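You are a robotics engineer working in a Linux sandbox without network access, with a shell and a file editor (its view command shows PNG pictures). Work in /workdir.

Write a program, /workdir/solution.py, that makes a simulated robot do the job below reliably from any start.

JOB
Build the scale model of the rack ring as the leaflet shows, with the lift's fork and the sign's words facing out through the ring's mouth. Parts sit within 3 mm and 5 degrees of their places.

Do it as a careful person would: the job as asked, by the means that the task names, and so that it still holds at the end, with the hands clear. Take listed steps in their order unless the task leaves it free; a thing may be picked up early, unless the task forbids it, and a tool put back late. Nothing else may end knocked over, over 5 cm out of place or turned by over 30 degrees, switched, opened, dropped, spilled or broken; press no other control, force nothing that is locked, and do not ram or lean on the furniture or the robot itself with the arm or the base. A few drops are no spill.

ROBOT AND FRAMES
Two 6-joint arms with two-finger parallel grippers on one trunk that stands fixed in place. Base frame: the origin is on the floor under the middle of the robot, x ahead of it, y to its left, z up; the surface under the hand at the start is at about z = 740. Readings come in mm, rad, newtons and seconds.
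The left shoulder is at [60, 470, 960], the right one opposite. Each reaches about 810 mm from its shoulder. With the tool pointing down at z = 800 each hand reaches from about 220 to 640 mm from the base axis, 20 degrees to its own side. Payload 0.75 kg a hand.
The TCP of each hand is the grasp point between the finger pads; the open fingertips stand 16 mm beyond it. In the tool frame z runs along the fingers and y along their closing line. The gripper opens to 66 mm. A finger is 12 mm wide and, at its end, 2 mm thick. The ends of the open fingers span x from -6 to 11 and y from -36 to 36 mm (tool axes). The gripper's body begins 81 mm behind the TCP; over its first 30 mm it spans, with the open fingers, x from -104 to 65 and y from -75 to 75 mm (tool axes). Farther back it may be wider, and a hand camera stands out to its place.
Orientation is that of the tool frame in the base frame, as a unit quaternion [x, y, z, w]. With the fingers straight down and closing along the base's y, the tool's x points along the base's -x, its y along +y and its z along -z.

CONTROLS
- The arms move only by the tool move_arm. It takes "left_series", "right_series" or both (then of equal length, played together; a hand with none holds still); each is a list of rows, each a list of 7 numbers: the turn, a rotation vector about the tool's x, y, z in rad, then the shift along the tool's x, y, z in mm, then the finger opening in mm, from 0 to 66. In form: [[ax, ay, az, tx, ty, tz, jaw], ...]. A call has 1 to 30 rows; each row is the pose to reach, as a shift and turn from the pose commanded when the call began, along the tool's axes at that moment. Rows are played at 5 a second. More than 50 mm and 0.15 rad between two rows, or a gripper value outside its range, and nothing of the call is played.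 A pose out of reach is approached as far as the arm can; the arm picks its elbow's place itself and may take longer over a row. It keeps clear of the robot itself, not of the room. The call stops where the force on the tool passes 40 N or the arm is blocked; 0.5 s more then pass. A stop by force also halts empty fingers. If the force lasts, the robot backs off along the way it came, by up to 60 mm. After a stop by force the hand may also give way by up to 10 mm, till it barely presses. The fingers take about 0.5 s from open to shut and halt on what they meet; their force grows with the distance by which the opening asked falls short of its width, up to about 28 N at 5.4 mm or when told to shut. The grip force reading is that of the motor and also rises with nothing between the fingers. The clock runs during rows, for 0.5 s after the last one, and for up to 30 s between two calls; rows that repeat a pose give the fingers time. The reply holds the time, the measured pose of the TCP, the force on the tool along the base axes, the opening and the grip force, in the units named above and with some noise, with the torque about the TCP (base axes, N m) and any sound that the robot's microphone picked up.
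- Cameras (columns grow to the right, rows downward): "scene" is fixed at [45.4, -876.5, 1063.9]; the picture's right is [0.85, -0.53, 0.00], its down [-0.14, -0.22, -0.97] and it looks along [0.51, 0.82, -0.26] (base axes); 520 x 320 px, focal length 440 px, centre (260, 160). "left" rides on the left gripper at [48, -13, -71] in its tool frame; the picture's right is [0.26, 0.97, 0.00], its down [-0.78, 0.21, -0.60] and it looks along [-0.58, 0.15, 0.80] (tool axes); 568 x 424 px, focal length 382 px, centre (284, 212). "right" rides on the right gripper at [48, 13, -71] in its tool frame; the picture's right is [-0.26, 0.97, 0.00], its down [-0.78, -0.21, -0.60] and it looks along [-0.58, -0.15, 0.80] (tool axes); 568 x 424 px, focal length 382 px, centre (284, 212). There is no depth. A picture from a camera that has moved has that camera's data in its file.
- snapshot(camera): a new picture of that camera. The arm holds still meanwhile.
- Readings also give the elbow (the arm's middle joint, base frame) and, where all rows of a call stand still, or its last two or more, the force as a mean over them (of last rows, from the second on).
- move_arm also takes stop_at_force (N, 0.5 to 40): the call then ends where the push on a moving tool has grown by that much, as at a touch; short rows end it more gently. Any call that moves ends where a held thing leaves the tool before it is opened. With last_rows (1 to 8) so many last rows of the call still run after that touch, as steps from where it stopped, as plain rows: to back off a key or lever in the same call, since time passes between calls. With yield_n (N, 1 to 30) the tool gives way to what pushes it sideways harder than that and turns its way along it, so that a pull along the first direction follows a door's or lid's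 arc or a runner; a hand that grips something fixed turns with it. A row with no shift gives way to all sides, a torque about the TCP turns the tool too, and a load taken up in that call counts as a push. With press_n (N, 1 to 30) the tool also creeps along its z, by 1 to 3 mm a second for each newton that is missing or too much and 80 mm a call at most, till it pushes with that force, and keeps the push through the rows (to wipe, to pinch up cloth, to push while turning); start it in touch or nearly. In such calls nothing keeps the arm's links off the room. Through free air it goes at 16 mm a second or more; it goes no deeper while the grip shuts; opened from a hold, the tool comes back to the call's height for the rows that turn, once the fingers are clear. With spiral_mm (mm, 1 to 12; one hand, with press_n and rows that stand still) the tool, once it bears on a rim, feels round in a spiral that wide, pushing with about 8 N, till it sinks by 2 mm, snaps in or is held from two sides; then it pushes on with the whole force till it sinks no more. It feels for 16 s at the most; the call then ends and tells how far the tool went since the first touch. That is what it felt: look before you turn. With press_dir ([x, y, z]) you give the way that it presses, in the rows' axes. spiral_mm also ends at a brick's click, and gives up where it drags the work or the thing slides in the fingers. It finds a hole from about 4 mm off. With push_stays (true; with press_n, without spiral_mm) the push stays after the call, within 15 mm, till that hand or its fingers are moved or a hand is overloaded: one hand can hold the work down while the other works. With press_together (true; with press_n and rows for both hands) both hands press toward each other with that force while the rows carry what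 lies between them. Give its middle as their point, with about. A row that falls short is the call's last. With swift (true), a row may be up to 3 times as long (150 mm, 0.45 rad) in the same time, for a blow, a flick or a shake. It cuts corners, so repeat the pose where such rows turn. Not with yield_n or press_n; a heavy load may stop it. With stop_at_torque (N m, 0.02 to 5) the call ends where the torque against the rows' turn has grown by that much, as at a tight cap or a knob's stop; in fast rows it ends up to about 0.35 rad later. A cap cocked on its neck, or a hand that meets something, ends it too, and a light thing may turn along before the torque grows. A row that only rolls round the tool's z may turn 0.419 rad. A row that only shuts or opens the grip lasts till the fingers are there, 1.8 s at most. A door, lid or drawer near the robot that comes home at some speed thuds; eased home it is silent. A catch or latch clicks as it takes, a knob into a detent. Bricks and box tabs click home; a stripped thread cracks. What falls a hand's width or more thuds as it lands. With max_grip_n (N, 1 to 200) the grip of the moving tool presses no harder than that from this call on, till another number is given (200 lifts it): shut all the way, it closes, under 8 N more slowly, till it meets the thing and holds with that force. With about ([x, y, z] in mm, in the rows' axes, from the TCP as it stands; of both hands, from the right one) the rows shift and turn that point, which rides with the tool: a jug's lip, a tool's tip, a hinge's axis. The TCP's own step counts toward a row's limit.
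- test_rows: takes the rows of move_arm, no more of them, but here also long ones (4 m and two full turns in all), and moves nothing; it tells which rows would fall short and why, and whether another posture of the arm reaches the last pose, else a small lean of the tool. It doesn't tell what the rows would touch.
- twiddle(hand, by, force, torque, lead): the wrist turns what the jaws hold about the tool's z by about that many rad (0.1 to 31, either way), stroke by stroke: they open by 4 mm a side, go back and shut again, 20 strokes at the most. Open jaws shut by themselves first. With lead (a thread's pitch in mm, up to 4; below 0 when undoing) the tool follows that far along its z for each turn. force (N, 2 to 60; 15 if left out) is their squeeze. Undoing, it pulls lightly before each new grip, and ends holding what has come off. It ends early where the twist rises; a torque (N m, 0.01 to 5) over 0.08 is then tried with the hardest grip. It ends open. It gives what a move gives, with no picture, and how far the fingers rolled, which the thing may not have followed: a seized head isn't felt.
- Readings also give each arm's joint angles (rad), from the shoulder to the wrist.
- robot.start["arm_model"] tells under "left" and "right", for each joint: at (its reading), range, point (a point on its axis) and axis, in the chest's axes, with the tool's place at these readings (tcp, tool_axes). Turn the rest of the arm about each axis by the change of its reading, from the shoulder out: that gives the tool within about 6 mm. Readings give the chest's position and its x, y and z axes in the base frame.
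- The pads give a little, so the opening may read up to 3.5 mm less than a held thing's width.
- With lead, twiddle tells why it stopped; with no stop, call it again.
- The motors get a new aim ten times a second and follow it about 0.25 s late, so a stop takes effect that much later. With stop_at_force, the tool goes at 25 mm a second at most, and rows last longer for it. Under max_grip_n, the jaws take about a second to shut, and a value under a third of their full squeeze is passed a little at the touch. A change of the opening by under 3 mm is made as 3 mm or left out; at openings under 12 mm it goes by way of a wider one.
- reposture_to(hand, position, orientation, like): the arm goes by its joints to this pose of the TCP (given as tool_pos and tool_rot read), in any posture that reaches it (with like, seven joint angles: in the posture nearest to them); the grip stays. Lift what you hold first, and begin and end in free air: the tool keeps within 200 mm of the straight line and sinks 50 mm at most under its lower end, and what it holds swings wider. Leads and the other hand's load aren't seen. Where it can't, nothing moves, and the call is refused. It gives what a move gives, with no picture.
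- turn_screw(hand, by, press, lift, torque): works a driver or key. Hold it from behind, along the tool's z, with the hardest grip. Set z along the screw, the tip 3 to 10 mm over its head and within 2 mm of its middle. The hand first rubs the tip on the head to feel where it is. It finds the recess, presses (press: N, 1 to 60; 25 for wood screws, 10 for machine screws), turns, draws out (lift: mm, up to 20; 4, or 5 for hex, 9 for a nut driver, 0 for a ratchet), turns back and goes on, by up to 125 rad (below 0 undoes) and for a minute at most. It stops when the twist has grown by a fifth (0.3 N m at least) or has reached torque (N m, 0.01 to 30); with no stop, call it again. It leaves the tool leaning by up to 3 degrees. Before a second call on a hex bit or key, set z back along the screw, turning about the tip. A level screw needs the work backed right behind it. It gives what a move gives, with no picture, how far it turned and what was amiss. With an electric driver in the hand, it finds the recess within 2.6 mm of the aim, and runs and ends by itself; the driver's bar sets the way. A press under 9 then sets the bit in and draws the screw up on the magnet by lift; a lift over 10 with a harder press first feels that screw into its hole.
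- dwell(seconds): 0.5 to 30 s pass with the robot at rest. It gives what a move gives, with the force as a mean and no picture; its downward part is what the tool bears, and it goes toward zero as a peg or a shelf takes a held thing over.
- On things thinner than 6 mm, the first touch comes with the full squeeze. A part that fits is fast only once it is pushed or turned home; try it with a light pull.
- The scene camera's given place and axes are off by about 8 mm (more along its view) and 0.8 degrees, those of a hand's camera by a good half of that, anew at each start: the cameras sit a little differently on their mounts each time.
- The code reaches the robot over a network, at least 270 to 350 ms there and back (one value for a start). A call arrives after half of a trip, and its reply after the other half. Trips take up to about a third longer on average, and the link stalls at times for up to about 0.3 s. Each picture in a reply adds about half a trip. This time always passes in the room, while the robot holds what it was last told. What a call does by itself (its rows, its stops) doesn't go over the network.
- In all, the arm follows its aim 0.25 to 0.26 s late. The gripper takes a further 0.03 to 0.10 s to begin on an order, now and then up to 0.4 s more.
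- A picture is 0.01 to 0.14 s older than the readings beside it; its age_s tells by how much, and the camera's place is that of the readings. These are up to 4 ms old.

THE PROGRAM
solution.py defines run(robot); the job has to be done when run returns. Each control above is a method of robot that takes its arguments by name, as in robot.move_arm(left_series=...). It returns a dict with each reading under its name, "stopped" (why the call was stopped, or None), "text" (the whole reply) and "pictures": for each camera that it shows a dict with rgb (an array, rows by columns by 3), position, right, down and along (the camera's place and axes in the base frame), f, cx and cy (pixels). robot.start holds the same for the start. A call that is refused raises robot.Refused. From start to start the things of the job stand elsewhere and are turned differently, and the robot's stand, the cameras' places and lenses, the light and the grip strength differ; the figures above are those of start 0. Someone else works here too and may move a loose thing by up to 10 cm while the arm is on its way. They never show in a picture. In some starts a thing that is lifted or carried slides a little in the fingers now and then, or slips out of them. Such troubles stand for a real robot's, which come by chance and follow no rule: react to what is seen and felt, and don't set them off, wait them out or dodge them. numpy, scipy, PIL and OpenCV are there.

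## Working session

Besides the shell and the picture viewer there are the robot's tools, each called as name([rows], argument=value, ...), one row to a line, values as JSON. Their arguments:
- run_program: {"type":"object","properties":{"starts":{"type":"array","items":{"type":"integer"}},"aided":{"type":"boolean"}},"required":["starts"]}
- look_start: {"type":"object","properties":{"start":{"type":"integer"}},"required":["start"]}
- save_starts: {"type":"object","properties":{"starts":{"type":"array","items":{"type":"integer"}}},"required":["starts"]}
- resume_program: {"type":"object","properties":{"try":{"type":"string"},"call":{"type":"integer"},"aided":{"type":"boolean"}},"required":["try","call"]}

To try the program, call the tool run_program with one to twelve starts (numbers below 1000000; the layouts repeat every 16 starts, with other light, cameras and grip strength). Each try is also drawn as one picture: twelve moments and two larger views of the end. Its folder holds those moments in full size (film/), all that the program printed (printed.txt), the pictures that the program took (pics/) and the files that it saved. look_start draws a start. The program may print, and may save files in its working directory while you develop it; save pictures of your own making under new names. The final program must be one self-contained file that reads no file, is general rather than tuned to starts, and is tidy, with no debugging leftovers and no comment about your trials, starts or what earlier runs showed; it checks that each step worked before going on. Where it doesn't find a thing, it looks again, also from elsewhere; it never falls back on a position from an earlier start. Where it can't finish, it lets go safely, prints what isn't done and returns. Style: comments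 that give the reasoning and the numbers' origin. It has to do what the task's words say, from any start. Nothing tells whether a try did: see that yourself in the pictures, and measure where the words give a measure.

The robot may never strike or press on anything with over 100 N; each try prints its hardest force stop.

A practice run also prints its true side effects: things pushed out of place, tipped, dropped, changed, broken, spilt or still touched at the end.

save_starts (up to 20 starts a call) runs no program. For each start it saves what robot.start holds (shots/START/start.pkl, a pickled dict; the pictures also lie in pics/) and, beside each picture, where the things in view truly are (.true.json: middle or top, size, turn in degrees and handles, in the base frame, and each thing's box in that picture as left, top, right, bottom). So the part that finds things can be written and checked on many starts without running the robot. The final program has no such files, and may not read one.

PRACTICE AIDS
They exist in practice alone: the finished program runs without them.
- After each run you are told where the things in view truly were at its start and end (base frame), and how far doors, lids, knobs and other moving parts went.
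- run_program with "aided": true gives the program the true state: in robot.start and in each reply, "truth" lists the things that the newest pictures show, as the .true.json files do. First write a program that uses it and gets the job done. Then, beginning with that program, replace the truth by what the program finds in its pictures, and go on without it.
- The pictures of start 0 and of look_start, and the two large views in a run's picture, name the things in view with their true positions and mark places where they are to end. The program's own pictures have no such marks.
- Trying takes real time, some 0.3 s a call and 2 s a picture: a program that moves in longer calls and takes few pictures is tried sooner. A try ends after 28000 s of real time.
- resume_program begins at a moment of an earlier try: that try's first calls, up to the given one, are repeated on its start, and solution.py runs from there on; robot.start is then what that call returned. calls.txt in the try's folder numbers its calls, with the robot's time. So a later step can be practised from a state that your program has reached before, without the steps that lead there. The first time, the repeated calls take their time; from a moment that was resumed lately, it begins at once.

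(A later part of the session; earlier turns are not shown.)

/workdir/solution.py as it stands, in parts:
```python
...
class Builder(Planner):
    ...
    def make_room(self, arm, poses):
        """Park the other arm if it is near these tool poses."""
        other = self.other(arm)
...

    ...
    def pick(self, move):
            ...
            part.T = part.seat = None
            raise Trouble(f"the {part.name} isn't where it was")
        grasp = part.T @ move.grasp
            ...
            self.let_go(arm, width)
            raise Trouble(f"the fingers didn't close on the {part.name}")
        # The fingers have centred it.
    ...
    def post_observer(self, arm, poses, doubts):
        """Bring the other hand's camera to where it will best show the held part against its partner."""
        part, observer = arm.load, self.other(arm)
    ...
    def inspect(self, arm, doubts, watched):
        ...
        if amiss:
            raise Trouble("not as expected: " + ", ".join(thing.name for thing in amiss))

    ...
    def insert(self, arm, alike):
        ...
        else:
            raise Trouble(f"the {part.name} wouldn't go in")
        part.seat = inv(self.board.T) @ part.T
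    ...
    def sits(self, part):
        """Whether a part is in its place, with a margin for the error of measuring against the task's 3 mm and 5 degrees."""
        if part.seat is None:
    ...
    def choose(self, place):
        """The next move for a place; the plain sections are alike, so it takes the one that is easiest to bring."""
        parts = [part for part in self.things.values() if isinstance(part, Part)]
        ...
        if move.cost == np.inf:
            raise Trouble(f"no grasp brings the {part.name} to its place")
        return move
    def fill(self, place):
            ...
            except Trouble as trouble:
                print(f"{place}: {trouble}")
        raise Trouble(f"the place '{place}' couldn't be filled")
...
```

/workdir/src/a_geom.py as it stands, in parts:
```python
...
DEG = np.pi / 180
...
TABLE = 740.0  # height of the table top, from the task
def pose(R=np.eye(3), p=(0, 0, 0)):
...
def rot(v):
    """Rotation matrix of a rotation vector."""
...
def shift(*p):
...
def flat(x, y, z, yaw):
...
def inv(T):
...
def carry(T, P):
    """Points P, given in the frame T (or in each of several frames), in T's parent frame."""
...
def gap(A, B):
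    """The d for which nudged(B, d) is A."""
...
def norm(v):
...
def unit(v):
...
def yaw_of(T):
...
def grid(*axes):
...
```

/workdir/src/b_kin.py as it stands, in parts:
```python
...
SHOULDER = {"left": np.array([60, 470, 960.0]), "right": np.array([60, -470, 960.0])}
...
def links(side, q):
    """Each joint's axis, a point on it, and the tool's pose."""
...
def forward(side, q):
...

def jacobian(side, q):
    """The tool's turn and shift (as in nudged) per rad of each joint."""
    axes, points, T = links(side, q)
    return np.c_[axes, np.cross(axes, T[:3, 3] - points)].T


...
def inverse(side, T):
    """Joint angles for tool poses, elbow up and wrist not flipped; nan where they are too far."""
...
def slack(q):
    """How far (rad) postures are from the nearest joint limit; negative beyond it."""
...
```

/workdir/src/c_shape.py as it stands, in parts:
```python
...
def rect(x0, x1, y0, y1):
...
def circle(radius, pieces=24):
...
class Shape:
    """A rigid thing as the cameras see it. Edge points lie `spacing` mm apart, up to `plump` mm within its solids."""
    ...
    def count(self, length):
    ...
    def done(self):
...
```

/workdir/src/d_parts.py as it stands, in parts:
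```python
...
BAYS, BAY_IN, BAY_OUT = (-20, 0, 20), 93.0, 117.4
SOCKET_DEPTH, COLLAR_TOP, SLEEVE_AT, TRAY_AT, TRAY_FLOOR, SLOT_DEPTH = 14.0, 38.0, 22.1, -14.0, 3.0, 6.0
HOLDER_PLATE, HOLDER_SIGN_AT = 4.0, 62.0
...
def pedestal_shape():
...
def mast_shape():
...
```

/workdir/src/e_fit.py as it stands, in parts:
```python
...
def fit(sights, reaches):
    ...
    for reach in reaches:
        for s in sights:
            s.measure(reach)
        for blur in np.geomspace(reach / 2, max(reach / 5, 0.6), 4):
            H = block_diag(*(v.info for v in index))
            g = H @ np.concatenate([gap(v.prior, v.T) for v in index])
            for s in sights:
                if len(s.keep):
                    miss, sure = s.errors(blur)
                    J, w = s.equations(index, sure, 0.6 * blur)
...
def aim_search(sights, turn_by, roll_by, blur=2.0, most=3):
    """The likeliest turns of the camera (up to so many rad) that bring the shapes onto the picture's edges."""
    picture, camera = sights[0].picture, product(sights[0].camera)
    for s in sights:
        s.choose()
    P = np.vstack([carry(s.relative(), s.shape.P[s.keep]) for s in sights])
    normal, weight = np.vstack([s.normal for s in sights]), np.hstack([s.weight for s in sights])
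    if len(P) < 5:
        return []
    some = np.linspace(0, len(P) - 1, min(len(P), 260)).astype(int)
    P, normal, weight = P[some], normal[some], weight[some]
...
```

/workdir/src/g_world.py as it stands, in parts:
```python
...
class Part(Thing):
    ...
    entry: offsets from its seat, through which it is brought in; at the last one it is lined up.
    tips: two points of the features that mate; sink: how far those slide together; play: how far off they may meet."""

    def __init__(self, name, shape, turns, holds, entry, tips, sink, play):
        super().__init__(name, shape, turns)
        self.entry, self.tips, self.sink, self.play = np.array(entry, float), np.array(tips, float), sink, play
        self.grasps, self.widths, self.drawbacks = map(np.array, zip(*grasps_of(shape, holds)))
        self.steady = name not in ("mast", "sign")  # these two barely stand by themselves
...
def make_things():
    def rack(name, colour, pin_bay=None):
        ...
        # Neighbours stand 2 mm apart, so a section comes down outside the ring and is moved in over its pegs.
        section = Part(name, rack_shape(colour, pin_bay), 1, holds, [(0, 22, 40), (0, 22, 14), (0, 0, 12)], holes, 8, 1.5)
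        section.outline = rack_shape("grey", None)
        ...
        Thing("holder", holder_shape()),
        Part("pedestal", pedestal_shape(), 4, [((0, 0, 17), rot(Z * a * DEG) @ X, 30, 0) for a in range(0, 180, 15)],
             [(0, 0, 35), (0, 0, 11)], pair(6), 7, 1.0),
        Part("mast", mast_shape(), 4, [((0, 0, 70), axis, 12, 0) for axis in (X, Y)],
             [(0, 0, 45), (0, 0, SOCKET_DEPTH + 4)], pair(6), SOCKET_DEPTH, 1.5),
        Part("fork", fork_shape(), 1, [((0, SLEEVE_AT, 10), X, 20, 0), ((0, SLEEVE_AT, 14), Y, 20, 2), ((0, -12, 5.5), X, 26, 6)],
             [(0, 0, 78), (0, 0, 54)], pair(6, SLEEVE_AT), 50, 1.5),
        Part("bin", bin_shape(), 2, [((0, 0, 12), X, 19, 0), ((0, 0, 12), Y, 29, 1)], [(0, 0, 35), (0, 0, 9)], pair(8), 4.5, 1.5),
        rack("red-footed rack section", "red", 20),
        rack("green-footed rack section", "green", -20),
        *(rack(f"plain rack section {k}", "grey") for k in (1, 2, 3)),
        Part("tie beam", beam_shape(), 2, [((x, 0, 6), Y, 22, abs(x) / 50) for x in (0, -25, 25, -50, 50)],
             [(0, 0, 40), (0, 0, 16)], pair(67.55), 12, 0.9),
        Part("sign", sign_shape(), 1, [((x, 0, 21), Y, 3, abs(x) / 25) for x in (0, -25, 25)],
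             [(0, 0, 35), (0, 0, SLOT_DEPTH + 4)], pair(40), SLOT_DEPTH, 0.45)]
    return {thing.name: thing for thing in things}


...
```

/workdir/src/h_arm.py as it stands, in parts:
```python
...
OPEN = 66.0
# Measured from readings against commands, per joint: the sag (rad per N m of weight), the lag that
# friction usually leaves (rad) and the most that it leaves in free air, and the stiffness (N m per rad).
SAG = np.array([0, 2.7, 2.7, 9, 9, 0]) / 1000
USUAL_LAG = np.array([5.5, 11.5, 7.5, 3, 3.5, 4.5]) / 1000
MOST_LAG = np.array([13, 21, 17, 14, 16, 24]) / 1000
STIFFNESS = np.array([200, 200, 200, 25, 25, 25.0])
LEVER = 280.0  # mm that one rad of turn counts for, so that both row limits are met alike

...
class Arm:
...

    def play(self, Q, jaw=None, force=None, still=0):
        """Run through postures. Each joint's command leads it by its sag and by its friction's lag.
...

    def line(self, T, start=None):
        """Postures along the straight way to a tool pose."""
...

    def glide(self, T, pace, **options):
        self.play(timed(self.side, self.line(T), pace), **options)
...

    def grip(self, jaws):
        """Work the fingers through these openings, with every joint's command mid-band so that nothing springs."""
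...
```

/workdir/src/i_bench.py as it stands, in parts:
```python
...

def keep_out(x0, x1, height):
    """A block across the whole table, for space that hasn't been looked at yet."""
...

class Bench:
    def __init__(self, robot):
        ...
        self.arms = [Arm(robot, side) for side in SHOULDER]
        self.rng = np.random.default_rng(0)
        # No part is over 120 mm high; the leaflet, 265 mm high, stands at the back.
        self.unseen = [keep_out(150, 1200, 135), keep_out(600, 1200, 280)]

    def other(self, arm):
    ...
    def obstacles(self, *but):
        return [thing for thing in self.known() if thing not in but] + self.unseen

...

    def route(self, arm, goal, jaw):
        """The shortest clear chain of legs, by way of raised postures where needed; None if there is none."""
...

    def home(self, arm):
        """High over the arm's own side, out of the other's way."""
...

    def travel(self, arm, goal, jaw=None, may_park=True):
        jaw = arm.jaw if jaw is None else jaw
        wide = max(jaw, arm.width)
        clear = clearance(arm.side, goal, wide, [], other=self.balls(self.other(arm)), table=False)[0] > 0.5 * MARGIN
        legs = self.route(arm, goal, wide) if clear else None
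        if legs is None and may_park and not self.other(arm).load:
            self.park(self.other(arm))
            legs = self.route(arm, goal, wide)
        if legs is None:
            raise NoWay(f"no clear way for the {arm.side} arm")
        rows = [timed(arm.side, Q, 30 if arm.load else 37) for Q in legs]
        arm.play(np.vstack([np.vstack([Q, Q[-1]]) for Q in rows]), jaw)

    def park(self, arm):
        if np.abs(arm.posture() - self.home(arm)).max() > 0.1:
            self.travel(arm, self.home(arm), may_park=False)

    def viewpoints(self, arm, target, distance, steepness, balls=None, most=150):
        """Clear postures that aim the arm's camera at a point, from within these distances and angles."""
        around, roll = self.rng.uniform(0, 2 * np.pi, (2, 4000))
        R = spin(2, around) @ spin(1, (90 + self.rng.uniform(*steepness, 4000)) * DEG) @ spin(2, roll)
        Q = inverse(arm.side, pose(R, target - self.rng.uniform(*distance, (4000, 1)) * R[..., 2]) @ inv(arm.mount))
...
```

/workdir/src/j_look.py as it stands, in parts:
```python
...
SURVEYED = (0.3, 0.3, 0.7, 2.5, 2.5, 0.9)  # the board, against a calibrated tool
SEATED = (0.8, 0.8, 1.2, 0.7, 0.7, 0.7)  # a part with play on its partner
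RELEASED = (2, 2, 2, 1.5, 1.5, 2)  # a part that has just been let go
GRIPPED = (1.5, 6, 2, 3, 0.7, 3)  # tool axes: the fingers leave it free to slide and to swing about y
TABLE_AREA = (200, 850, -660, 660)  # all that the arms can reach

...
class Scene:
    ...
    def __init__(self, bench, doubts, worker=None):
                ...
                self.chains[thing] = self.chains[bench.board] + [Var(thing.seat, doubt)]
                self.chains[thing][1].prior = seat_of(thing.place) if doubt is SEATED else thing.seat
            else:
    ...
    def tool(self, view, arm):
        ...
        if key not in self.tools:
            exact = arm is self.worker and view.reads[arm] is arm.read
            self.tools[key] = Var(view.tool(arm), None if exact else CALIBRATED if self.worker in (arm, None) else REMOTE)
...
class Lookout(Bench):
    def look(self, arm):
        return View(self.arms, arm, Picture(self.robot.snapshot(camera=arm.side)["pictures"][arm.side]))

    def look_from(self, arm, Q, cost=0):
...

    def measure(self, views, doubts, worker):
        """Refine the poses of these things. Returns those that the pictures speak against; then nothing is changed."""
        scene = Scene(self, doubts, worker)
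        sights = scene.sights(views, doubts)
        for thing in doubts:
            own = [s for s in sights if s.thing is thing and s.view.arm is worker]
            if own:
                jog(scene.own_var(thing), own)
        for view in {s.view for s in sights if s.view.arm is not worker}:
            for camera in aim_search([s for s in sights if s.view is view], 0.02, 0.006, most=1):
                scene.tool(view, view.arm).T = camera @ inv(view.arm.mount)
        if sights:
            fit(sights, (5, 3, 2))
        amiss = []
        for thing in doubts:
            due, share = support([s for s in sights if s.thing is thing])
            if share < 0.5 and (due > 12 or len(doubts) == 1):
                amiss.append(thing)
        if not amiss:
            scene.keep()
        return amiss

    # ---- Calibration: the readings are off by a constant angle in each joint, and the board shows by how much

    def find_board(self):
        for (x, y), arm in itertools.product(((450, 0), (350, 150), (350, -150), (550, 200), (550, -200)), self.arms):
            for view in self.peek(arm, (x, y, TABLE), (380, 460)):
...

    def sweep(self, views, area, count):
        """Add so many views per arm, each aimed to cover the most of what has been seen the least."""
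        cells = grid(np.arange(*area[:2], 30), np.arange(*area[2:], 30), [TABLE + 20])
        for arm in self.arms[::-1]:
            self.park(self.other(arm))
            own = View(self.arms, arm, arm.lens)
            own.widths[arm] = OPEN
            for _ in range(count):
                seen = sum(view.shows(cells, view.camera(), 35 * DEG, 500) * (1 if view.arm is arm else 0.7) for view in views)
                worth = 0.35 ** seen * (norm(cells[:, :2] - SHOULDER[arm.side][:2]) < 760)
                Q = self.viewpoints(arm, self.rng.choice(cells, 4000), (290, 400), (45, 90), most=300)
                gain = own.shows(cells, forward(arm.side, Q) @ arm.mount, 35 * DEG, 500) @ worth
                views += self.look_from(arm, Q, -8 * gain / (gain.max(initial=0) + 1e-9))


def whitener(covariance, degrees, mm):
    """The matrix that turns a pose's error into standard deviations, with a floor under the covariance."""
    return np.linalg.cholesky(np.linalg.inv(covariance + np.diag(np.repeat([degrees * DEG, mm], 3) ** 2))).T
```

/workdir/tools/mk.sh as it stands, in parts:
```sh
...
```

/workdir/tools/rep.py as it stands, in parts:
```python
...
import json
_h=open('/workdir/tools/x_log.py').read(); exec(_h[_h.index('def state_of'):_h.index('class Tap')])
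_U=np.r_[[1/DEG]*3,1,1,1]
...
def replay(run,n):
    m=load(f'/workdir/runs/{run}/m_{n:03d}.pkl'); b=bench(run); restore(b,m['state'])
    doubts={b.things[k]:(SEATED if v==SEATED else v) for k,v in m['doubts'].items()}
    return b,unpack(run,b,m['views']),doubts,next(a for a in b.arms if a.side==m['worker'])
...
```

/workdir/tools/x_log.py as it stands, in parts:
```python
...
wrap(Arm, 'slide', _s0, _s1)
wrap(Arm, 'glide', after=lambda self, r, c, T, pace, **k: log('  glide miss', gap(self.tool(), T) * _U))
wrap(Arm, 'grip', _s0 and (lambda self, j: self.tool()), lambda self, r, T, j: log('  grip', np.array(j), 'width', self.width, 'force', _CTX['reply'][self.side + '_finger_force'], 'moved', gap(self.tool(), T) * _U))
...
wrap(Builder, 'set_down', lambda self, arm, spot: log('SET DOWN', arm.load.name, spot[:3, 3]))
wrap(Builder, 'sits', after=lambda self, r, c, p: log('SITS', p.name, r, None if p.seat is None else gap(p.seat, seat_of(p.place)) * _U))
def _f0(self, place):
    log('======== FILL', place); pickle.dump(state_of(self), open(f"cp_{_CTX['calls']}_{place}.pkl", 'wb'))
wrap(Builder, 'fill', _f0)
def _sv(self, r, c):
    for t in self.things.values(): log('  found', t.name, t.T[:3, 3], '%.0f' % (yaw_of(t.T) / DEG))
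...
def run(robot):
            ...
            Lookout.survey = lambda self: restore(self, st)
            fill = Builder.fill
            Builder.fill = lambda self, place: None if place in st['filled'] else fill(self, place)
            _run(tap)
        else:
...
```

```bash
cd /workdir && python - <<'EOF'
import re
def sub(f, a, b):
    s=open(f).read(); assert s.count(a)==1, (f, a, s.count(a)); open(f,'w').write(s.replace(a,b))
def cut(f, a, b, new):
    s=open(f).read(); i=s.index(a); j=s.index(b,i) if b else len(s); open(f,'w').write(s[:i]+new+s[j:])
open('/tmp/ed.py','w').write('''
def sub(f, a, b):
    f='/workdir/src/'+f if '/' not in f else f
    s=open(f).read(); assert s.count(a)==1, (f, a, s.count(a)); open(f,'w').write(s.replace(a,b))
def cut(f, a, b, new):
    f='/workdir/src/'+f if '/' not in f else f
    s=open(f).read(); assert s.count(a)==1, (f, a, s.count(a)); i=s.index(a); j=s.index(b,i) if b else len(s); open(f,'w').write(s[:i]+new+s[j:])
''')
exec(open('/tmp/ed.py').read())

sub('b_kin.py','''def jacobian(side, q):
    """The tool's turn and shift (as in nudged) per rad of each joint."""
    axes, points, T = links(side, q)
    return np.c_[axes, np.cross(axes, T[:3, 3] - points)].T
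''','''def jacobian(side, q, point=(0, 0, 0)):
    """The tool's turn, and the shift of a point of it (as in nudged), per rad of each joint."""
    axes, points, T = links(side, q)
    return np.c_[axes, np.cross(axes, carry(T, point) - points)].T
''')

sub('h_arm.py','''# Measured from readings against commands, per joint: the sag (rad per N m of weight), the lag that
# friction usually leaves (rad) and the most that it leaves in free air, and the stiffness (N m per rad).
''','''# Measured from readings against commands, per joint: the sag (rad per N m of weight), the lag that
# friction usually leaves (rad) and the most that it leaves in free air.
''')
sub('h_arm.py','''STIFFNESS = np.array([200, 200, 200, 25, 25, 25.0])
''','''TOUCH = 4.5  # mm of commanded descent without progress that show contact; the arm gives about 1 mm per N
''')
cut('h_arm.py','    def play(self, Q','    def line(self','''    def lag(self):
        """How far each joint stands from where its command would put it without friction."""
        return self.read - self.aim - self.sag(self.read)

    def play(self, Q, jaw=None):
        """Run through postures. Each joint's command leads it by its sag and by its friction's lag."""
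        lag = self.lag().clip(-MOST_LAG, MOST_LAG) * [1, 1, 1, 0, 0, 0]
        aims, start, anchor, way = [], self.read, self.read, np.zeros(6)
        for q in self.reading_at(Q):
            moves = np.abs(q - anchor) > 5e-4
            way, anchor = np.where(moves, np.sign(q - anchor), way), np.where(moves, q, anchor)
            lag = np.where(moves, -way * USUAL_LAG, lag)
            aims.append(q - self.sag(q) - lag)
        self.send(aims, self.jaw if jaw is None else jaw)
        # Long moves show how far the middle of the friction band is from the sag as reckoned.
        self.bias += 0.15 * (self.lag() + way * USUAL_LAG).clip(-0.01, 0.01) * (np.abs(self.read - start) > 0.03)

''')
cut('h_arm.py','    def glide(self','    def grip(self','''    def glide(self, T, pace):
        """Straight to a tool pose; friction leaves it 1 to 3 mm off."""
        self.play(timed(self.side, self.line(T), pace))

    def slide(self, by):
        """Shift the command without turning it, so that the arm pushes like a spring on what stops it."""
        self.send([inverse(self.side, shift(by) @ forward(self.side, self.aim))], self.jaw)

    def creep(self, steps):
        """Small steps of single joints. One that sticks keeps its lead, so repeating the step pushes harder.

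        The big joints without a step are commanded to where they are, so that friction holds them still."""
        way, lag = np.sign(steps), self.lag()
        lag = np.where(way, -way * np.maximum(-way * lag, 0.7 * USUAL_LAG), lag * [0, 0, 0, 1, 1, 1])
        self.send([self.read + steps - self.sag(self.read) - lag], self.jaw)

    def home_in(self, frame, goal, gate, depth):
        """Bring a frame that rides on the tool down through a goal, and so many mm on. False if something stops it.

        gate: how far off it may pass, as three turns (degrees) and two shifts, in level axes with the goal's yaw.
        Moving all joints at once never gets that close. So the wrist, and then shoulder turn and elbow, are
        brought to their final angles while the frame hovers, and the shoulder alone swings it down."""
        axes, gate = np.kron(np.eye(2), rot(-Z * yaw_of(goal))), np.multiply(gate, [DEG, DEG, DEG, 1, 1])
        owed, sunk, before = 0.0, 0.0, 0.0
        for _ in range(80):
            J, miss = axes @ jacobian(self.side, self.posture(), frame[:3, 3]), axes @ gap(goal, self.tool() @ frame)
            height, fall = -miss[5], -J[5, 1]
            owed = owed + sunk - (before - height) if sunk and before - height < max(0.4 * sunk, 0.5) else 0.0
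            if owed > TOUCH + 1.5:
                return False
            steps = np.r_[np.linalg.solve(J[3:, :3], miss[3:]), 0, 0, 0]
            askew = np.abs((miss - J @ steps)[:3] / gate[:3]).max() > 1
            if askew:
                steps = np.linalg.solve(J, miss)
            shares = (J + np.outer(J[:, 1], J[5] / fall))[:5] * steps / gate[:, None]  # of the miss that the swing would leave
            if (not askew and norm(shares[3:].sum(1)) < 1) or (sunk and height < min(1.0, 2 - depth)):
                if height < 0.5 - depth:
                    return True
                sunk = np.clip(height + depth, 1.0, 3.0)
                steps = np.eye(6)[1] * sunk / fall
            else:
                sunk, hover, shares = 0.0, steps[1] * fall, np.abs(shares).max(0)
                steps = np.sign(steps) * np.abs(steps).clip(6e-4, 0.03) * (shares >= min(0.4, shares.max()))
                steps[1] = 0 if 1.5 < hover < 7 else (hover - 4) / fall
            before = height
            self.creep(steps)
        return False

''')

cut('i_bench.py','def keep_out','class Bench','''def keep_out(outline, height):
    """A block of space that may hold something that hasn't been seen."""
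    shape = Shape(1e3)
    shape.prism(outline, 0, height)
    block = Thing("unseen", shape.done())
    block.T = shift(0, 0, TABLE)
    return block


''')
sub('i_bench.py','''        self.unseen = [keep_out(150, 1200, 135), keep_out(600, 1200, 280)]
''','''        self.unseen = [keep_out(rect(150, 1200, -900, 900), 135), keep_out(rect(600, 1200, -900, 900), 280)]
''')
cut('i_bench.py','    def route(self','    def home(self','''    def vias(self, arm, ends, scatter):
        """Postures to pass through: raised along the direct way, drawn back from its ends, and so many at random."""
        direct = self.leg(arm, *ends)
        bases = forward(arm.side, direct[np.linspace(0, len(direct) - 1, 4).astype(int)])
        raised = [shift(Z * up + back * unit((SHOULDER[arm.side] - T[:3, 3]) * [1, 1, 0])) @ T
                  for T in bases for up, back in ((45, 0), (90, 0), (140, 20), (200, 50), (90, 90), (170, 140), (30, 70))]
        backed = [shift(Z * up) @ T @ shift(-back * Z) for T in bases[[0, -1]] for back in (40, 100) for up in (0, 40)]
        random = self.rng.choice(ends, scatter) + self.rng.normal(size=(scatter, 6)) * self.rng.uniform(0.05, 0.4, (scatter, 1))
        Q = np.vstack([inverse(arm.side, np.array(raised + backed)), random, self.home(arm)])
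        return Q[slack(Q) > 0]

    def route(self, arm, goal, jaw, margin):
        """The shortest clear chain of legs; None if there is none."""
        ends, balls = np.array([arm.posture(), goal]), self.balls(self.other(arm))
        poses, room = forward(arm.side, ends), self.gaps(arm, ends, jaw, balls)

        def clear(Q):  # near the ends, where it is slow, the way may be as narrow as they are
            need = (room - 2 + (margin / 54) ** 2 * span(forward(arm.side, Q)[:, None], poses)).min(1)
            return self.gaps(arm, Q, jaw, balls) >= np.minimum(need, margin)

        vias = self.vias(arm, ends, 0 if margin == MARGIN else 120)
        nodes = np.vstack([ends, vias[clear(vias)]])
        T = forward(arm.side, nodes)
        cost = np.maximum(span(T[:, None], T), LEVER * np.abs(nodes[:, None] - nodes).max(-1)) + 120  # a stop's worth
        legs = {}
        for _ in range(150):
            length, before = shortest_path(cost, indices=0, return_predecessors=True)
            if not np.isfinite(length[1]):
                break
            chain = [1]
            while chain[0]:
                chain.insert(0, before[chain[0]])
            for i, j in zip(chain, chain[1:]):
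                if (i, j) not in legs:
                    legs[i, j] = self.leg(arm, nodes[i], nodes[j])
                    if not clear(legs[i, j]).all():
                        cost[i, j] = np.inf
                        break
            else:
                return [legs[step] for step in zip(chain, chain[1:])]
        return None

''')
cut('i_bench.py','    def travel(self','    def park(self','''    def travel(self, arm, goal, jaw=None, may_park=True):
        """Go to a posture, slowly where only a narrow way is found. The jaws shut at the start, or open at the end."""
        jaw, other = arm.jaw if jaw is None or arm.load else jaw, self.other(arm)
        narrow = min(jaw, arm.jaw)
        if may_park and clearance(arm.side, goal, jaw, [], other=self.balls(other), table=False)[0] < 0.5 * MARGIN:
            self.park(other)
        for margin, pace in ((MARGIN, 30 if arm.load else 37), (MARGIN / 2, 14)):
            legs = self.route(arm, goal, arm.width if arm.load else narrow, margin)
            if legs is None and may_park and self.park(other):
                legs = self.route(arm, goal, arm.width if arm.load else narrow, margin)
            if legs:
                Q = np.vstack([np.vstack([timed(arm.side, leg, pace), leg[-1]]) for leg in legs])
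                return arm.play(Q, np.where(np.arange(len(Q)) < len(Q) - 3, narrow, jaw))
        raise NoWay(f"no clear way for the {arm.side} arm")

''')
cut('i_bench.py','    def park(self','    def viewpoints','''    def park(self, arm):
        """Send an arm home; True if it had to move for that."""
        away = np.abs(arm.posture() - self.home(arm)).max() > 0.1
        if away:
            self.travel(arm, self.home(arm), may_park=False)
        return away

''')

# ---- looking
sub('j_look.py','''SEATED = (0.8, 0.8, 1.2, 0.7, 0.7, 0.7)  # a part with play on its partner
RELEASED = (2, 2, 2, 1.5, 1.5, 2)  # a part that has just been let go
''','''RELEASED = (2.5, 2.5, 2, 2.5, 2.5, 2)  # a part that may or may not sit in its place
''')
sub('j_look.py','''seat_of(thing.place) if doubt is SEATED else thing.seat''','''seat_of(thing.place)''')
sub('j_look.py','''view.reads[arm] is arm.read''','''np.abs(view.reads[arm] - arm.read).max() < 0.002''')
sub('j_look.py','''        return View(self.arms, arm, Picture(self.robot.snapshot(camera=arm.side)["pictures"][arm.side]))
''','''        reply = self.robot.snapshot(camera=arm.side)
        for either in self.arms:  # a resting arm still creeps a little
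            either.note(reply)
        return View(self.arms, arm, Picture(reply["pictures"][arm.side]))
''')
cut('j_look.py','    def measure(self, views','    # ---- Calibration','''    def measure(self, views, doubts, worker):
        """Refine the poses of these things. Returns those that the pictures speak against; then nothing is changed."""
        fits = []
        for reaches in ((5, 3, 2), (18, 11, 6, 3, 2)):
            scene = Scene(self, doubts, worker)
            sights = scene.sights(views, doubts)
            for thing in doubts:
                own = [s for s in sights if s.thing is thing and s.view.arm is worker]
                if own:
                    jog(scene.own_var(thing), own)
            for view in (view for view in views if view.arm is not worker):
                for camera in aim_search([s for s in sights if s.view is view], 0.02, 0.006, most=1):
                    scene.tool(view, view.arm).T = camera @ inv(view.arm.mount)
            if sights:
                fit(sights, reaches)
            seen = {thing: support([s for s in sights if s.thing is thing]) for thing in doubts}
            shares = {thing: share for thing, (due, share) in seen.items() if due > 12 or len(doubts) == 1}
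            fits.append((sum(shares.values()), [thing for thing in shares if shares[thing] < 0.5], scene))
            if min(shares.values(), default=1) > 0.64:  # a true fit finds 65 to 90 % of the edges
                break
        _, amiss, scene = max(fits, key=lambda result: result[0])
        if not amiss:
            scene.keep()
        return amiss

''')
sub('e_fit.py','''    picture, camera = sights[0].picture, product(sights[0].camera)
    for s in sights:
        s.choose()
    P = np.vstack([carry(s.relative(), s.shape.P[s.keep]) for s in sights])
    normal, weight = np.vstack([s.normal for s in sights]), np.hstack([s.weight for s in sights])
    if len(P) < 5:
        return []
''','''    for s in sights:
        s.choose()
    if sum(len(s.keep) for s in sights) < 5:
        return []
    picture, camera = sights[0].picture, product(sights[0].camera)
    P = np.vstack([carry(s.relative(), s.shape.P[s.keep]) for s in sights])
    normal, weight = np.vstack([s.normal for s in sights]), np.hstack([s.weight for s in sights])
''')
cut('j_look.py','    def sweep(self','def whitener','''    def sweep(self, views, area, count):
        """Add so many views per free arm, each aimed to cover the most of what has been seen the least."""
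        cells = grid(np.arange(*area[:2], 30), np.arange(*area[2:], 30), [TABLE + 20])
        for arm in self.arms[::-1]:
            near = norm(cells[:, :2] - SHOULDER[arm.side][:2]) < 760
            if arm.load or not near.any():
                continue
            self.park(self.other(arm))
            own = View(self.arms, arm, arm.lens)
            own.widths[arm] = OPEN
            for _ in range(count):
                seen = sum(view.shows(cells, view.camera(), 35 * DEG, 500) * (1 if view.arm is arm else 0.7) for view in views)
                Q = self.viewpoints(arm, self.rng.choice(cells, 4000), (290, 400), (45, 90), most=300)
                gain = own.shows(cells, forward(arm.side, Q) @ arm.mount, 35 * DEG, 500) @ (near * 0.35 ** seen)
                views += self.look_from(arm, Q, -8 * gain / (gain.max(initial=0) + 1e-9))


''')

# ---- parts
sub('g_world.py','''    tips: two points of the features that mate; sink: how far those slide together; play: how far off they may meet."""

    def __init__(self, name, shape, turns, holds, entry, tips, sink, play):
        super().__init__(name, shape, turns)
        self.entry, self.tips, self.sink, self.play = np.array(entry, float), np.array(tips, float), sink, play
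''','''    tips: two points of the features that mate; sink: how far those slide together.
    gate: how far off (as in Arm.home_in) they may meet; about half of what their fit allows.
    slop: how loosely it sits in its place, as the spreads of a Var."""

    def __init__(self, name, shape, turns, holds, entry, tips, sink, gate, slop=(0.5, 0.5, 1.5, 0.9, 0.9, 0.5)):
        super().__init__(name, shape, turns)
        self.entry, self.tips = np.array(entry, float), np.array(tips, float)
        self.sink, self.gate, self.slop = sink, np.array(gate), slop
''')
sub('g_world.py','''[(0, 22, 40), (0, 22, 14), (0, 0, 12)], holes, 8, 1.5)''','''[(0, 22, 40), (0, 22, 15), (0, 0, 13)],
                       holes, 8, (0.7, 0.7, 0.8, 0.7, 0.7))''')
cut('g_world.py','        Part("pedestal"','    return {thing.name','''        Part("pedestal", pedestal_shape(), 4, [((0, 0, 17), rot(Z * a * DEG) @ X, 30, 0) for a in range(0, 180, 15)],
             [(0, 0, 35), (0, 0, 13)], pair(6), 7, (1, 1, 1, 0.5, 0.5)),
        Part("mast", mast_shape(), 4, [((0, 0, 70), axis, 12, 0) for axis in (X, Y)],
             [(0, 0, 45), (0, 0, SOCKET_DEPTH + 6)], pair(6), SOCKET_DEPTH, (0.8, 0.8, 1, 0.7, 0.7), (2.5, 2.5, 2, 0.8, 0.8, 0.5)),
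        Part("fork", fork_shape(), 1, [((0, SLEEVE_AT, 10), X, 20, 0), ((0, SLEEVE_AT, 14), Y, 20, 2), ((0, -12, 5.5), X, 26, 6)],
             [(0, 0, 78), (0, 0, 56)], pair(6, SLEEVE_AT), 50, (1, 1, 1, 0.7, 0.7), (2.5, 2.5, 2, 2.5, 2.5, 1.5)),
        Part("bin", bin_shape(), 2, [((0, 0, 12), X, 19, 0), ((0, 0, 12), Y, 29, 1)],
             [(0, 0, 35), (0, 0, 11)], pair(8), 1.3, (1.2, 1.2, 1, 0.6, 0.6)),
        rack("red-footed rack section", "red", 20),
        rack("green-footed rack section", "green", -20),
        *(rack(f"plain rack section {k}", "grey") for k in (1, 2, 3)),
        Part("tie beam", beam_shape(), 2, [((x, 0, 6), Y, 22, abs(x) / 50) for x in (0, -25, 25, -50, 50)],
             [(0, 0, 40), (0, 0, 17)], pair(67.55), 10, (1, 0.5, 0.25, 0.4, 0.4)),
        Part("sign", sign_shape(), 1, [((x, 0, 21), Y, 3, abs(x) / 25) for x in (0, -25, 25)],
             [(0, 0, 35), (0, 0, SLOT_DEPTH + 6)], pair(40), SLOT_DEPTH, (1, 0.7, 0.3, 0.5, 0.22))]
''')
sub('d_parts.py','= 14.0, 38.0','= 15.0, 38.0')
EOF
grep -n "Z \* 8\|8, (0.7" src/g_world.py; grep -n "PEG" src/d_parts.py | head
```

```text
67:                       holes, 8, (0.7, 0.7, 0.8, 0.7, 0.7))
8:PEG_RADIUS, PIN_RADIUS = 119.45, 105.2  # of the circles that pegs and top pins stand on
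9:PEGS = np.vstack([arc(PEG_RADIUS, a - 10, a + 10, 1) for a in FIELDS.values()])
28:    for at in PEGS:
51:    for at in arc(PEG_RADIUS, 80, 100, 1) - [0, RACK_RADIUS]:
```

```bash
cd /workdir && python - <<'EOF'
exec(open('/tmp/ed.py').read())
sub('g_world.py','[(0, 0, 40), (0, 0, 17)], pair(67.55), 10,','[(0, 0, 40), (0, 0, 18)], pair(67.55), 11,')
sub('i_bench.py','''        self.rng = np.random.default_rng(0)
''','''        self.rng = np.random.default_rng(0)
        self.lost = {}  # thing: where it was last, and a block over all the room that it may now take up
''')
sub('i_bench.py','''if thing not in but] + self.unseen''','''if thing not in but] + self.unseen + [block for _, block in self.lost.values()]''')
EOF
cat > src/l_build.py <<'EOF'
# ======================================================================================
# Taking parts and putting them in their places
# ======================================================================================

GRASP_GATE = (2, 2, 2, 1.2, 1.2)
# Where a part comes down on the rim time after time, its aim is shifted by so many gates' widths.
FEELING_ROUND = ((0, 0), (0, 0), (0, 1.5), (0, -1.5), (1.5, 0), (-1.5, 0), (0, 3), (0, -3))


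class Builder(Planner):
    def __init__(self, robot):
        super().__init__(robot)
        self.filled = {"board": self.board}  # place: the part that has been put there

    def make_room(self, arm, poses):
        """Park the other arm if it is near these tool poses."""
        other = self.other(arm)
        if clearance(arm.side, arm.solve(poses), OPEN, [], other=self.balls(other), table=False).min() < MARGIN:
            self.park(other)

    # ---- Taking

    def pick(self, move):
        part, arm, width = move.part, move.arm, move.width
        expected, seated = part.T @ move.grasp, part.seat is not None
        self.make_room(arm, np.r_[way_down(part, part.T, seated) @ move.grasp, [expected @ shift(-BACK_OFF * Z)]])
        self.travel(arm, arm.solve(expected @ shift(-BACK_OFF * Z)), width + SPARE)
        try:
            for next_stop in (shift(-24 * Z), np.eye(4)):
                if self.measure([self.look(arm)], {part: RELEASED if seated else standing(part)}, arm):
                    self.lose(part)
                if part.T is None or span(part.T @ move.grasp, expected) > 25:
                    raise Trouble(f"the {part.name} isn't where it was")
                arm.glide(shift(5 * Z) @ part.T @ move.grasp @ next_stop, 10)
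            if not arm.home_in(shift(PINCH), part.T @ move.grasp @ shift(PINCH), GRASP_GATE, 0):
                raise Trouble(f"the fingers didn't get round the {part.name}")
            arm.grip([width + 6, width, width - 6, 0, 0])
            if not max(width - 12, 0.7) < arm.width < width + 4:
                raise Trouble(f"the fingers didn't close on the {part.name}")
        except Trouble:
            self.let_go(arm, width)
            raise
        hold = inv(arm.tool()) @ part.T
        arm.hold = shift(-Y * (hold @ move.grasp)[1, 3]) @ hold  # the fingers have centred it
        arm.load, arm.span, part.seat = part, width, None
        for T in way_down(part, arm.tool() @ arm.hold, seated)[-2::-1]:
            arm.glide(T @ inv(arm.hold), 9)
        self.check_hold(arm)

    def check_hold(self, arm):
        """See how the load lies in the fingers now."""
        part = arm.load
        for doubt in (GRIPPED, SLIPPED):
            view = self.look(arm)
            if arm.width < 0.7:
                break
            if not self.measure([view], {part: doubt}, arm):
                return
        raise Trouble(f"the {part.name} doesn't lie in the hand as it did")

    def let_go(self, arm, width):
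        arm.load = None
        if arm.jaw < width:
            arm.grip([max(width - 3, 3), width + 3, width + SPARE, width + SPARE])
        arm.glide(arm.tool() @ shift(-BACK_OFF * Z), 12)

    # ---- Putting

    def target(self, part, height=0.0):
        """The pose, so far above its seat, in which a part's two tips are in line with its partners as they truly stand."""
        depth, names = min(height, part.sink), (STEPS[part.place] * 2)[:2]
        tips = np.array([carry(self.filled[name].T @ inv(seat_of(name)) @ seat_of(part.place), tip + depth * Z)
                         for name, tip in zip(names, part.tips)]) + (height - depth) * Z
        up = self.board.T[:3, 2]
        across = unit(np.cross(up, tips[1] - tips[0]))
        R = np.c_[np.cross(across, up), across, up]
        return pose(R, tips.mean(0) - R @ part.tips.mean(0))

    def partners(self, part):
        return [self.filled[name] for name in STEPS[part.place] if name != "board"]

    def post_observer(self, arm, poses, doubts):
        """Bring the other hand's camera to where it will best show the held part against its partner."""
        part, observer = arm.load, self.other(arm)
        way = arm.solve(np.r_[poses @ inv(arm.hold), [poses[-1] @ inv(arm.hold) @ shift(-BACK_OFF * Z)]])
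        Q = self.viewpoints(observer, carry(poses[-2], part.tips.mean(0)), (140, 300), (10, 60), self.balls(arm, way), most=30)
        errors = []
        for q in Q:
            views = [View(self.arms, a, a.lens) for a in (arm, observer)]
            for view in views:
                view.reads = {arm: arm.reading_at(way[-3]), observer: observer.reading_at(q)}
            errors.append(self.foreseen_error(part, views, doubts))
        return [view.arm for view in self.look_from(observer, Q, 12 * np.array(errors))]

    def foreseen_error(self, part, views, doubts):
        """How far (mm) such views would leave the part's tips in doubt against its partner."""
        scene = Scene(self, doubts)
        sights = scene.sights(views, doubts)
        index = free_vars(sights)
        H = block_diag(*(var.info for var in index))
        for s in sights:
            J, w = s.equations(index, 1.0, 0.6)
            H += J.T @ (w[:, None] * J)
        chain = scene.chain(part, views[0])
        tips, axes = np.repeat(carry(product(chain), part.tips), 3, 0), np.tile(np.diag([1, 1, 0.5]), (2, 1))
        L = leverage(chain, tips, axes, index) - leverage(scene.chains[self.filled[STEPS[part.place][0]]], tips, axes, index)
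        return np.sqrt(np.trace(L @ np.linalg.solve(H, L.T)) / 2)

    def lower(self, arm, target):
        """Feel the load down its line, target(height), till it bears. Returns the height at which it does."""
        part, owed, wound = arm.load, 0.0, np.zeros(2)

        def standing_at():
            tips = carry(part.T, part.tips.mean(0))
            above = tips[2] - carry(target(0), part.tips.mean(0))[2]
            return above, (carry(target(above), part.tips.mean(0)) - tips)[:2]

        height, miss = standing_at()
        for _ in range(40):
            # Its partner guides it, so a small miss is one of the estimate, and one that lasts isn't fought.
            step, aside = np.clip(height, 2, 5), unit(miss) * max(norm(miss) - 0.5, 0) * (norm(wound) < 4)
            arm.slide([*aside, -step])
            before, (height, miss) = (height, miss), standing_at()
            wound += aside - before[1] + miss
            owed = 0 if before[0] - height > max(0.5 * step, 0.7) else owed + step - before[0] + height
            if owed > (TOUCH if height < 2.5 else 2 * TOUCH) or height < -4:
                break
        return height

    def set_down(self, arm, spot):
        part = arm.load
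        poses = way_down(part, spot, False)
        self.make_room(arm, poses @ inv(arm.hold))
        self.travel(arm, arm.solve(poses[0] @ inv(arm.hold)))
        self.check_hold(arm)
        arm.glide(shift(8 * Z) @ spot @ inv(arm.hold), 10)
        self.lower(arm, lambda height: shift(height * Z) @ spot)
        part.floor, part.T = spot[2, 3], flat(*part.T[:2, 3], spot[2, 3], yaw_of(part.T))
        self.let_go(arm, arm.span)

    def insert(self, arm, alike):
        part = arm.load
        arm.hold = arm.hold @ alike
        doubts = {self.board: SURVEYED, **{partner: partner.slop for partner in self.partners(part)}, part: GRIPPED}
        poses = way_down(part, self.board.T @ seat_of(part.place), True)
        self.make_room(arm, poses @ inv(arm.hold))
        self.travel(arm, arm.solve(poses[0] @ inv(arm.hold)))
        self.check_hold(arm)
        cameras = self.post_observer(arm, poses, doubts) + [arm]

        def inspect():
            amiss = self.measure([self.look(camera) for camera in cameras], doubts, arm)
            if amiss:
                self.suspects = [thing for thing in amiss if thing is not part]
                raise Trouble("not as expected: " + ", ".join(thing.name for thing in amiss))

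        inspect()
        try:
            self.mate(arm, inspect)
        except Trouble:
            if arm.width > 0.7:
                arm.glide(shift(Z * (poses[0, 2, 3] - part.T[2, 3])) @ arm.tool(), 6)
            raise
        part.seat, self.filled[part.place] = inv(self.board.T) @ part.T, part
        self.let_go(arm, arm.span)
        self.suspects = self.partners(part) + [part]
        if self.verdict(self.suspects, [self.look(camera) for camera in cameras]) == []:
            self.suspects = []

    def mate(self, arm, inspect):
        """Line the load up over its partners by sight, and feel it home."""
        part, target = arm.load, functools.partial(self.target, arm.load)
        middle = shift(part.tips.mean(0))
        for offset in part.entry[1:]:
            arm.glide(target(offset[2]) @ shift(*offset[:2], 0) @ inv(arm.hold), 8)
        for aside in FEELING_ROUND:
            def goal():
                return target(part.sink) @ middle @ shift(*(aside * part.gate[3:]), 0)

            inspect()
            if part.name == "bin":  # pressing on the tray would tip the mast, so it is let go just above its floor
                if arm.home_in(arm.hold @ middle, goal(), part.gate, 0) or part.T[2, 3] < goal()[2, 3] + 1:
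                    return
            else:
                arm.home_in(arm.hold @ middle, goal(), part.gate, -3)
                inspect()
                if arm.home_in(arm.hold @ middle, goal(), part.gate, 2.5) and self.lower(arm, target) < 2.5:
                    return
            arm.glide(target(part.entry[-1, 2]) @ inv(arm.hold), 5)
        raise Trouble(f"the {part.name} wouldn't go in")

    # ---- Checking

    def sits(self, part):
        """Whether a part is in its place, with a margin for the error of measuring against the task's 3 mm and 5 degrees."""
        seat = self.target(part)
        off = gap(part.T, seat)
        return norm(carry(part.T, part.tips) - carry(seat, part.tips)).max() < 2.4 and norm(off[:3]) < 4.5 * DEG

    def verdict(self, things, views):
        """Those of the built-in things that these views don't show in their places."""
        parts = [thing for thing in things if thing is not self.board]
        doubts = {self.board: SURVEYED, **{part: RELEASED for part in parts}}
        return self.measure(views, doubts, views[-1].arm) or [part for part in parts if not self.sits(part)]

    def review(self, things):
        """Look at built-in things from new sides. Those that are wrong every time are taken off the books."""
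        wrong, middle = list(self.filled.values()), np.mean([carry(thing.T, thing.shape.centre) for thing in things], 0)
        for _ in range(3):
            views = [view for arm in self.arms if not arm.load for view in self.peek(arm, middle, (150, 280), (25, 70))]
            wrong = [thing for thing in self.verdict(things, views) if thing in wrong] if views else wrong
            if not wrong:
                return
        for thing in wrong:
            print(f"The {thing.name} isn't in its place.")
        raise GiveUp("todo")

    def lose(self, thing):
        """Forget a thing's pose. It may have been moved by 10 cm."""
        was = carry(thing.T, thing.shape.centre)
        self.lost[thing] = was, keep_out(circle(100 + thing.shape.radius, 12) + was[:2], thing.shape.corners[:, 2].max())
        thing.T = thing.seat = None

    def find_lost(self):
        """Search round the last known spot of each lost thing, and then ever farther."""
        for thing, (was, _) in list(self.lost.items()):
            views = []
            for reach in (130, 170, 300, 1000):
                area = np.clip(was[[0, 0, 1, 1]] + reach * np.array([-1, 1, -1, 1]), *np.reshape(TABLE_AREA, (2, 2)).repeat(2, 0).T)
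                self.sweep(views, area, 2 if reach < 200 else 4)
                self.search([thing], views, area + thing.shape.radius * np.array([-1, 1, -1, 1]))
                if thing.T is not None:
                    del self.lost[thing]
                    break
            else:
                raise GiveUp(f"the {thing.name} wasn't found")

    # ---- The job

    def choose(self, place):
        """The next move for a place; the plain sections are alike, so it takes the one that is easiest to bring."""
        parts = [part for part in self.things.values() if isinstance(part, Part)]
        if not any(part.place == place for part in parts):
            name = "plain" if place in ("right", "back", "left") else place
            moves = []
            for part in [part for part in parts if part.place is None and part.name.startswith(name)]:
                part.place = place
                moves.append(self.plan(part))
                part.place = None
            min(moves, key=lambda move: move.cost).part.place = place
        part = next(part for part in parts if part.place == place)
        move = self.plan(part)
        if move.cost == np.inf and not self.holder_of(part):
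            move = min([move, *self.clearing(part)], key=lambda move: move.cost)
        if move.cost == np.inf:
            raise Trouble(f"no grasp brings the {part.name} to its place")
        return move

    def advance(self, place):
        """Make one move toward filling a place."""
        move = self.choose(place)
        if not self.holder_of(move.part):
            self.pick(move)
            move = self.plan(move.part) if move.part.place == place else move
        if move.spot is not None:
            self.set_down(move.arm, move.spot)
        elif np.isfinite(move.cost):
            self.insert(move.arm, move.alike)

    def take_stock(self):
        """Make sure of whatever has been lost or is in doubt."""
        for arm in self.arms:
            if arm.load and arm.width < 0.7:
                print(f"The {arm.load.name} has slipped out of the {arm.side} hand.")
                self.lose(arm.load)
                arm.load = None
        self.find_lost()
        if self.suspects:
            self.review(self.suspects)
            self.suspects = []

    def build(self):
        self.suspects, tries = [], collections.Counter()
        while True:
            place = next((place for place in STEPS if place not in self.filled), None)
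            tries[place] += 1
            if tries[place] > 10:
                raise GiveUp("it took too many tries")
            try:
                self.take_stock()
                if place is None:
                    return
                self.advance(place)
            except Trouble as trouble:
                print(f"{place}: {trouble}")


class GiveUp(Exception):
    """The job can't be finished."""


def run(robot):
    builder = Builder(robot)
    try:
        builder.survey()
        builder.build()
    except (Trouble, GiveUp) as reason:
        print(f"Gave up: {reason}. Not done: {', '.join(place for place in STEPS if place not in builder.filled)}.")
    for arm in builder.arms:
        builder.park(arm)


EOF
python - <<'EOF'
exec(open('/tmp/ed.py').read())
sub('j_look.py','''TABLE_AREA = (200''','''SLIPPED = (2, 18, 2, 6, 0.7, 6)
TABLE_AREA = (200''')
f='/workdir/tools/x_log.py'
sub(f,'''wrap(Arm, 'glide',''','''def _c0(self, steps): return self.read, self.tool()
def _c1(self, r, c, steps):
    if VERBOSE: log('    creep', (steps * 1e3).round(1), '->', ((self.read - c[0]) * 1e3).round(1), 'lag', (self.lag() * 1e3).round(0), 'd', gap(self.tool(), c[1])[3:].round(1))
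    _CTX['creeps'] = _CTX.get('creeps', 0) + 1
wrap(Arm, 'creep', _c0, _c1)
VERBOSE = True
def _h0(self, *a): _CTX['creeps'] = 0
def _h1(self, r, c, frame, goal, gate, depth):
    m = gap(self.tool() @ frame, goal) * _U; R = rot(-Z * yaw_of(goal))
    log('  home_in depth', depth, r, 'creeps', _CTX['creeps'], 'off', R @ m[:3], R @ m[3:])
wrap(Arm, 'home_in', _h0, _h1)
wrap(Arm, 'glide',''')
cut(f,"def _f0(self, place):","def _sv(","""def _f0(self, place):
    log('======== ADVANCE', place); pickle.dump(state_of(self), open(f"cp_{_CTX['calls']}_{place.replace(' ', '')}.pkl", 'wb'))
wrap(Builder, 'advance', _f0)
""")
sub(f,"""            fill = Builder.fill
            Builder.fill = lambda self, place: None if place in st['filled'] else fill(self, place)
""","")
sub(f,"p.seat is None else gap(p.seat, seat_of(p.place)) * _U))","p.seat is None else gap(p.seat, seat_of(p.place)) * _U, 'vs partner', gap(p.T, self.target(p)) * _U))")
sub('/workdir/tools/rep.py',"(SEATED if v==SEATED else v)","v")
EOF
export OMP_NUM_THREADS=1 OPENBLAS_NUM_THREADS=1
cat > /tmp/t19.py <<'EOF'
exec(open('/workdir/tools/rep.py').read())
import time
b,views,doubts,w=replay('016_start9',16)
f=b.things['fork']; f.T=flat(687.37,-358.88,739.5,134*DEG)
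for a in b.arms: a.read=b.home(a); a.jaw=a.width=66
m=b.plan(f); print(m.cost)
arm=m.arm; goal=arm.solve(f.T@m.grasp@shift(-BACK_OFF*Z))
for margin in (24,12):
    t=time.time(); r=b.route(arm,goal,32,margin); print(margin, r and len(r), time.time()-t)
for run,n in (('016_start4',20),('016_start4',21),('016_start13',20),('016_start13',21)):
    b,views,doubts,w=replay(run,n); old={t:t.T for t in doubts}
    doubts={t:(RELEASED if t.seat is not None else d) for t,d in doubts.items()}
    t=time.time(); print(run,n,[t.name for t in doubts],[x.name for x in b.measure(views,doubts,w)],time.time()-t)
    for t in doubts: print('  ',t.name,gap(t.T,old[t])*_U)
EOF
python /tmp/t19.py; tools/mk.sh tools/x_log.py
```

```text
5.164684609923981
24 None 0.4509093761444092
12 2 0.06719303131103516
016_start4 20 ['board', 'mast', 'fork'] [] 0.2965672016143799
   board [-0.19 -0.12 -0.06  1.15 -0.35 -0.31]
   mast [-0.21 -0.13 -0.05  1.17 -0.37 -0.26]
   fork [ 0.17  0.02  0.05 -0.01  0.03 -0.01]
016_start4 21 ['board', 'mast', 'fork'] [] 0.29826903343200684
   board [-0.11 -0.04  0.19 -0.73  0.11  0.64]
   mast [ 3.12  2.75 -0.11 -2.56  2.17  0.22]
   fork [ 0.02  0.01 -0.   -0.   -0.   -0.  ]
016_start13 20 ['board', 'mast', 'fork'] [] 0.30229663848876953
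   board [ 0.08 -0.16  0.03  0.41  0.76 -0.01]
   mast [-0.63  0.03  0.48  0.46  1.26 -0.48]
   fork [-0.02  0.25 -0.01 -0.03 -0.04 -0.13]
016_start13 21 ['board', 'mast', 'fork'] [] 0.7075438499450684
   board [-0.    0.    0.05  0.31  0.06 -0.58]
   mast [-0.08 -2.01 -0.4  -0.65 -0.43 -0.06]
   fork [ 0.09 -4.83 -0.56 -0.9   0.09 -1.89]
```

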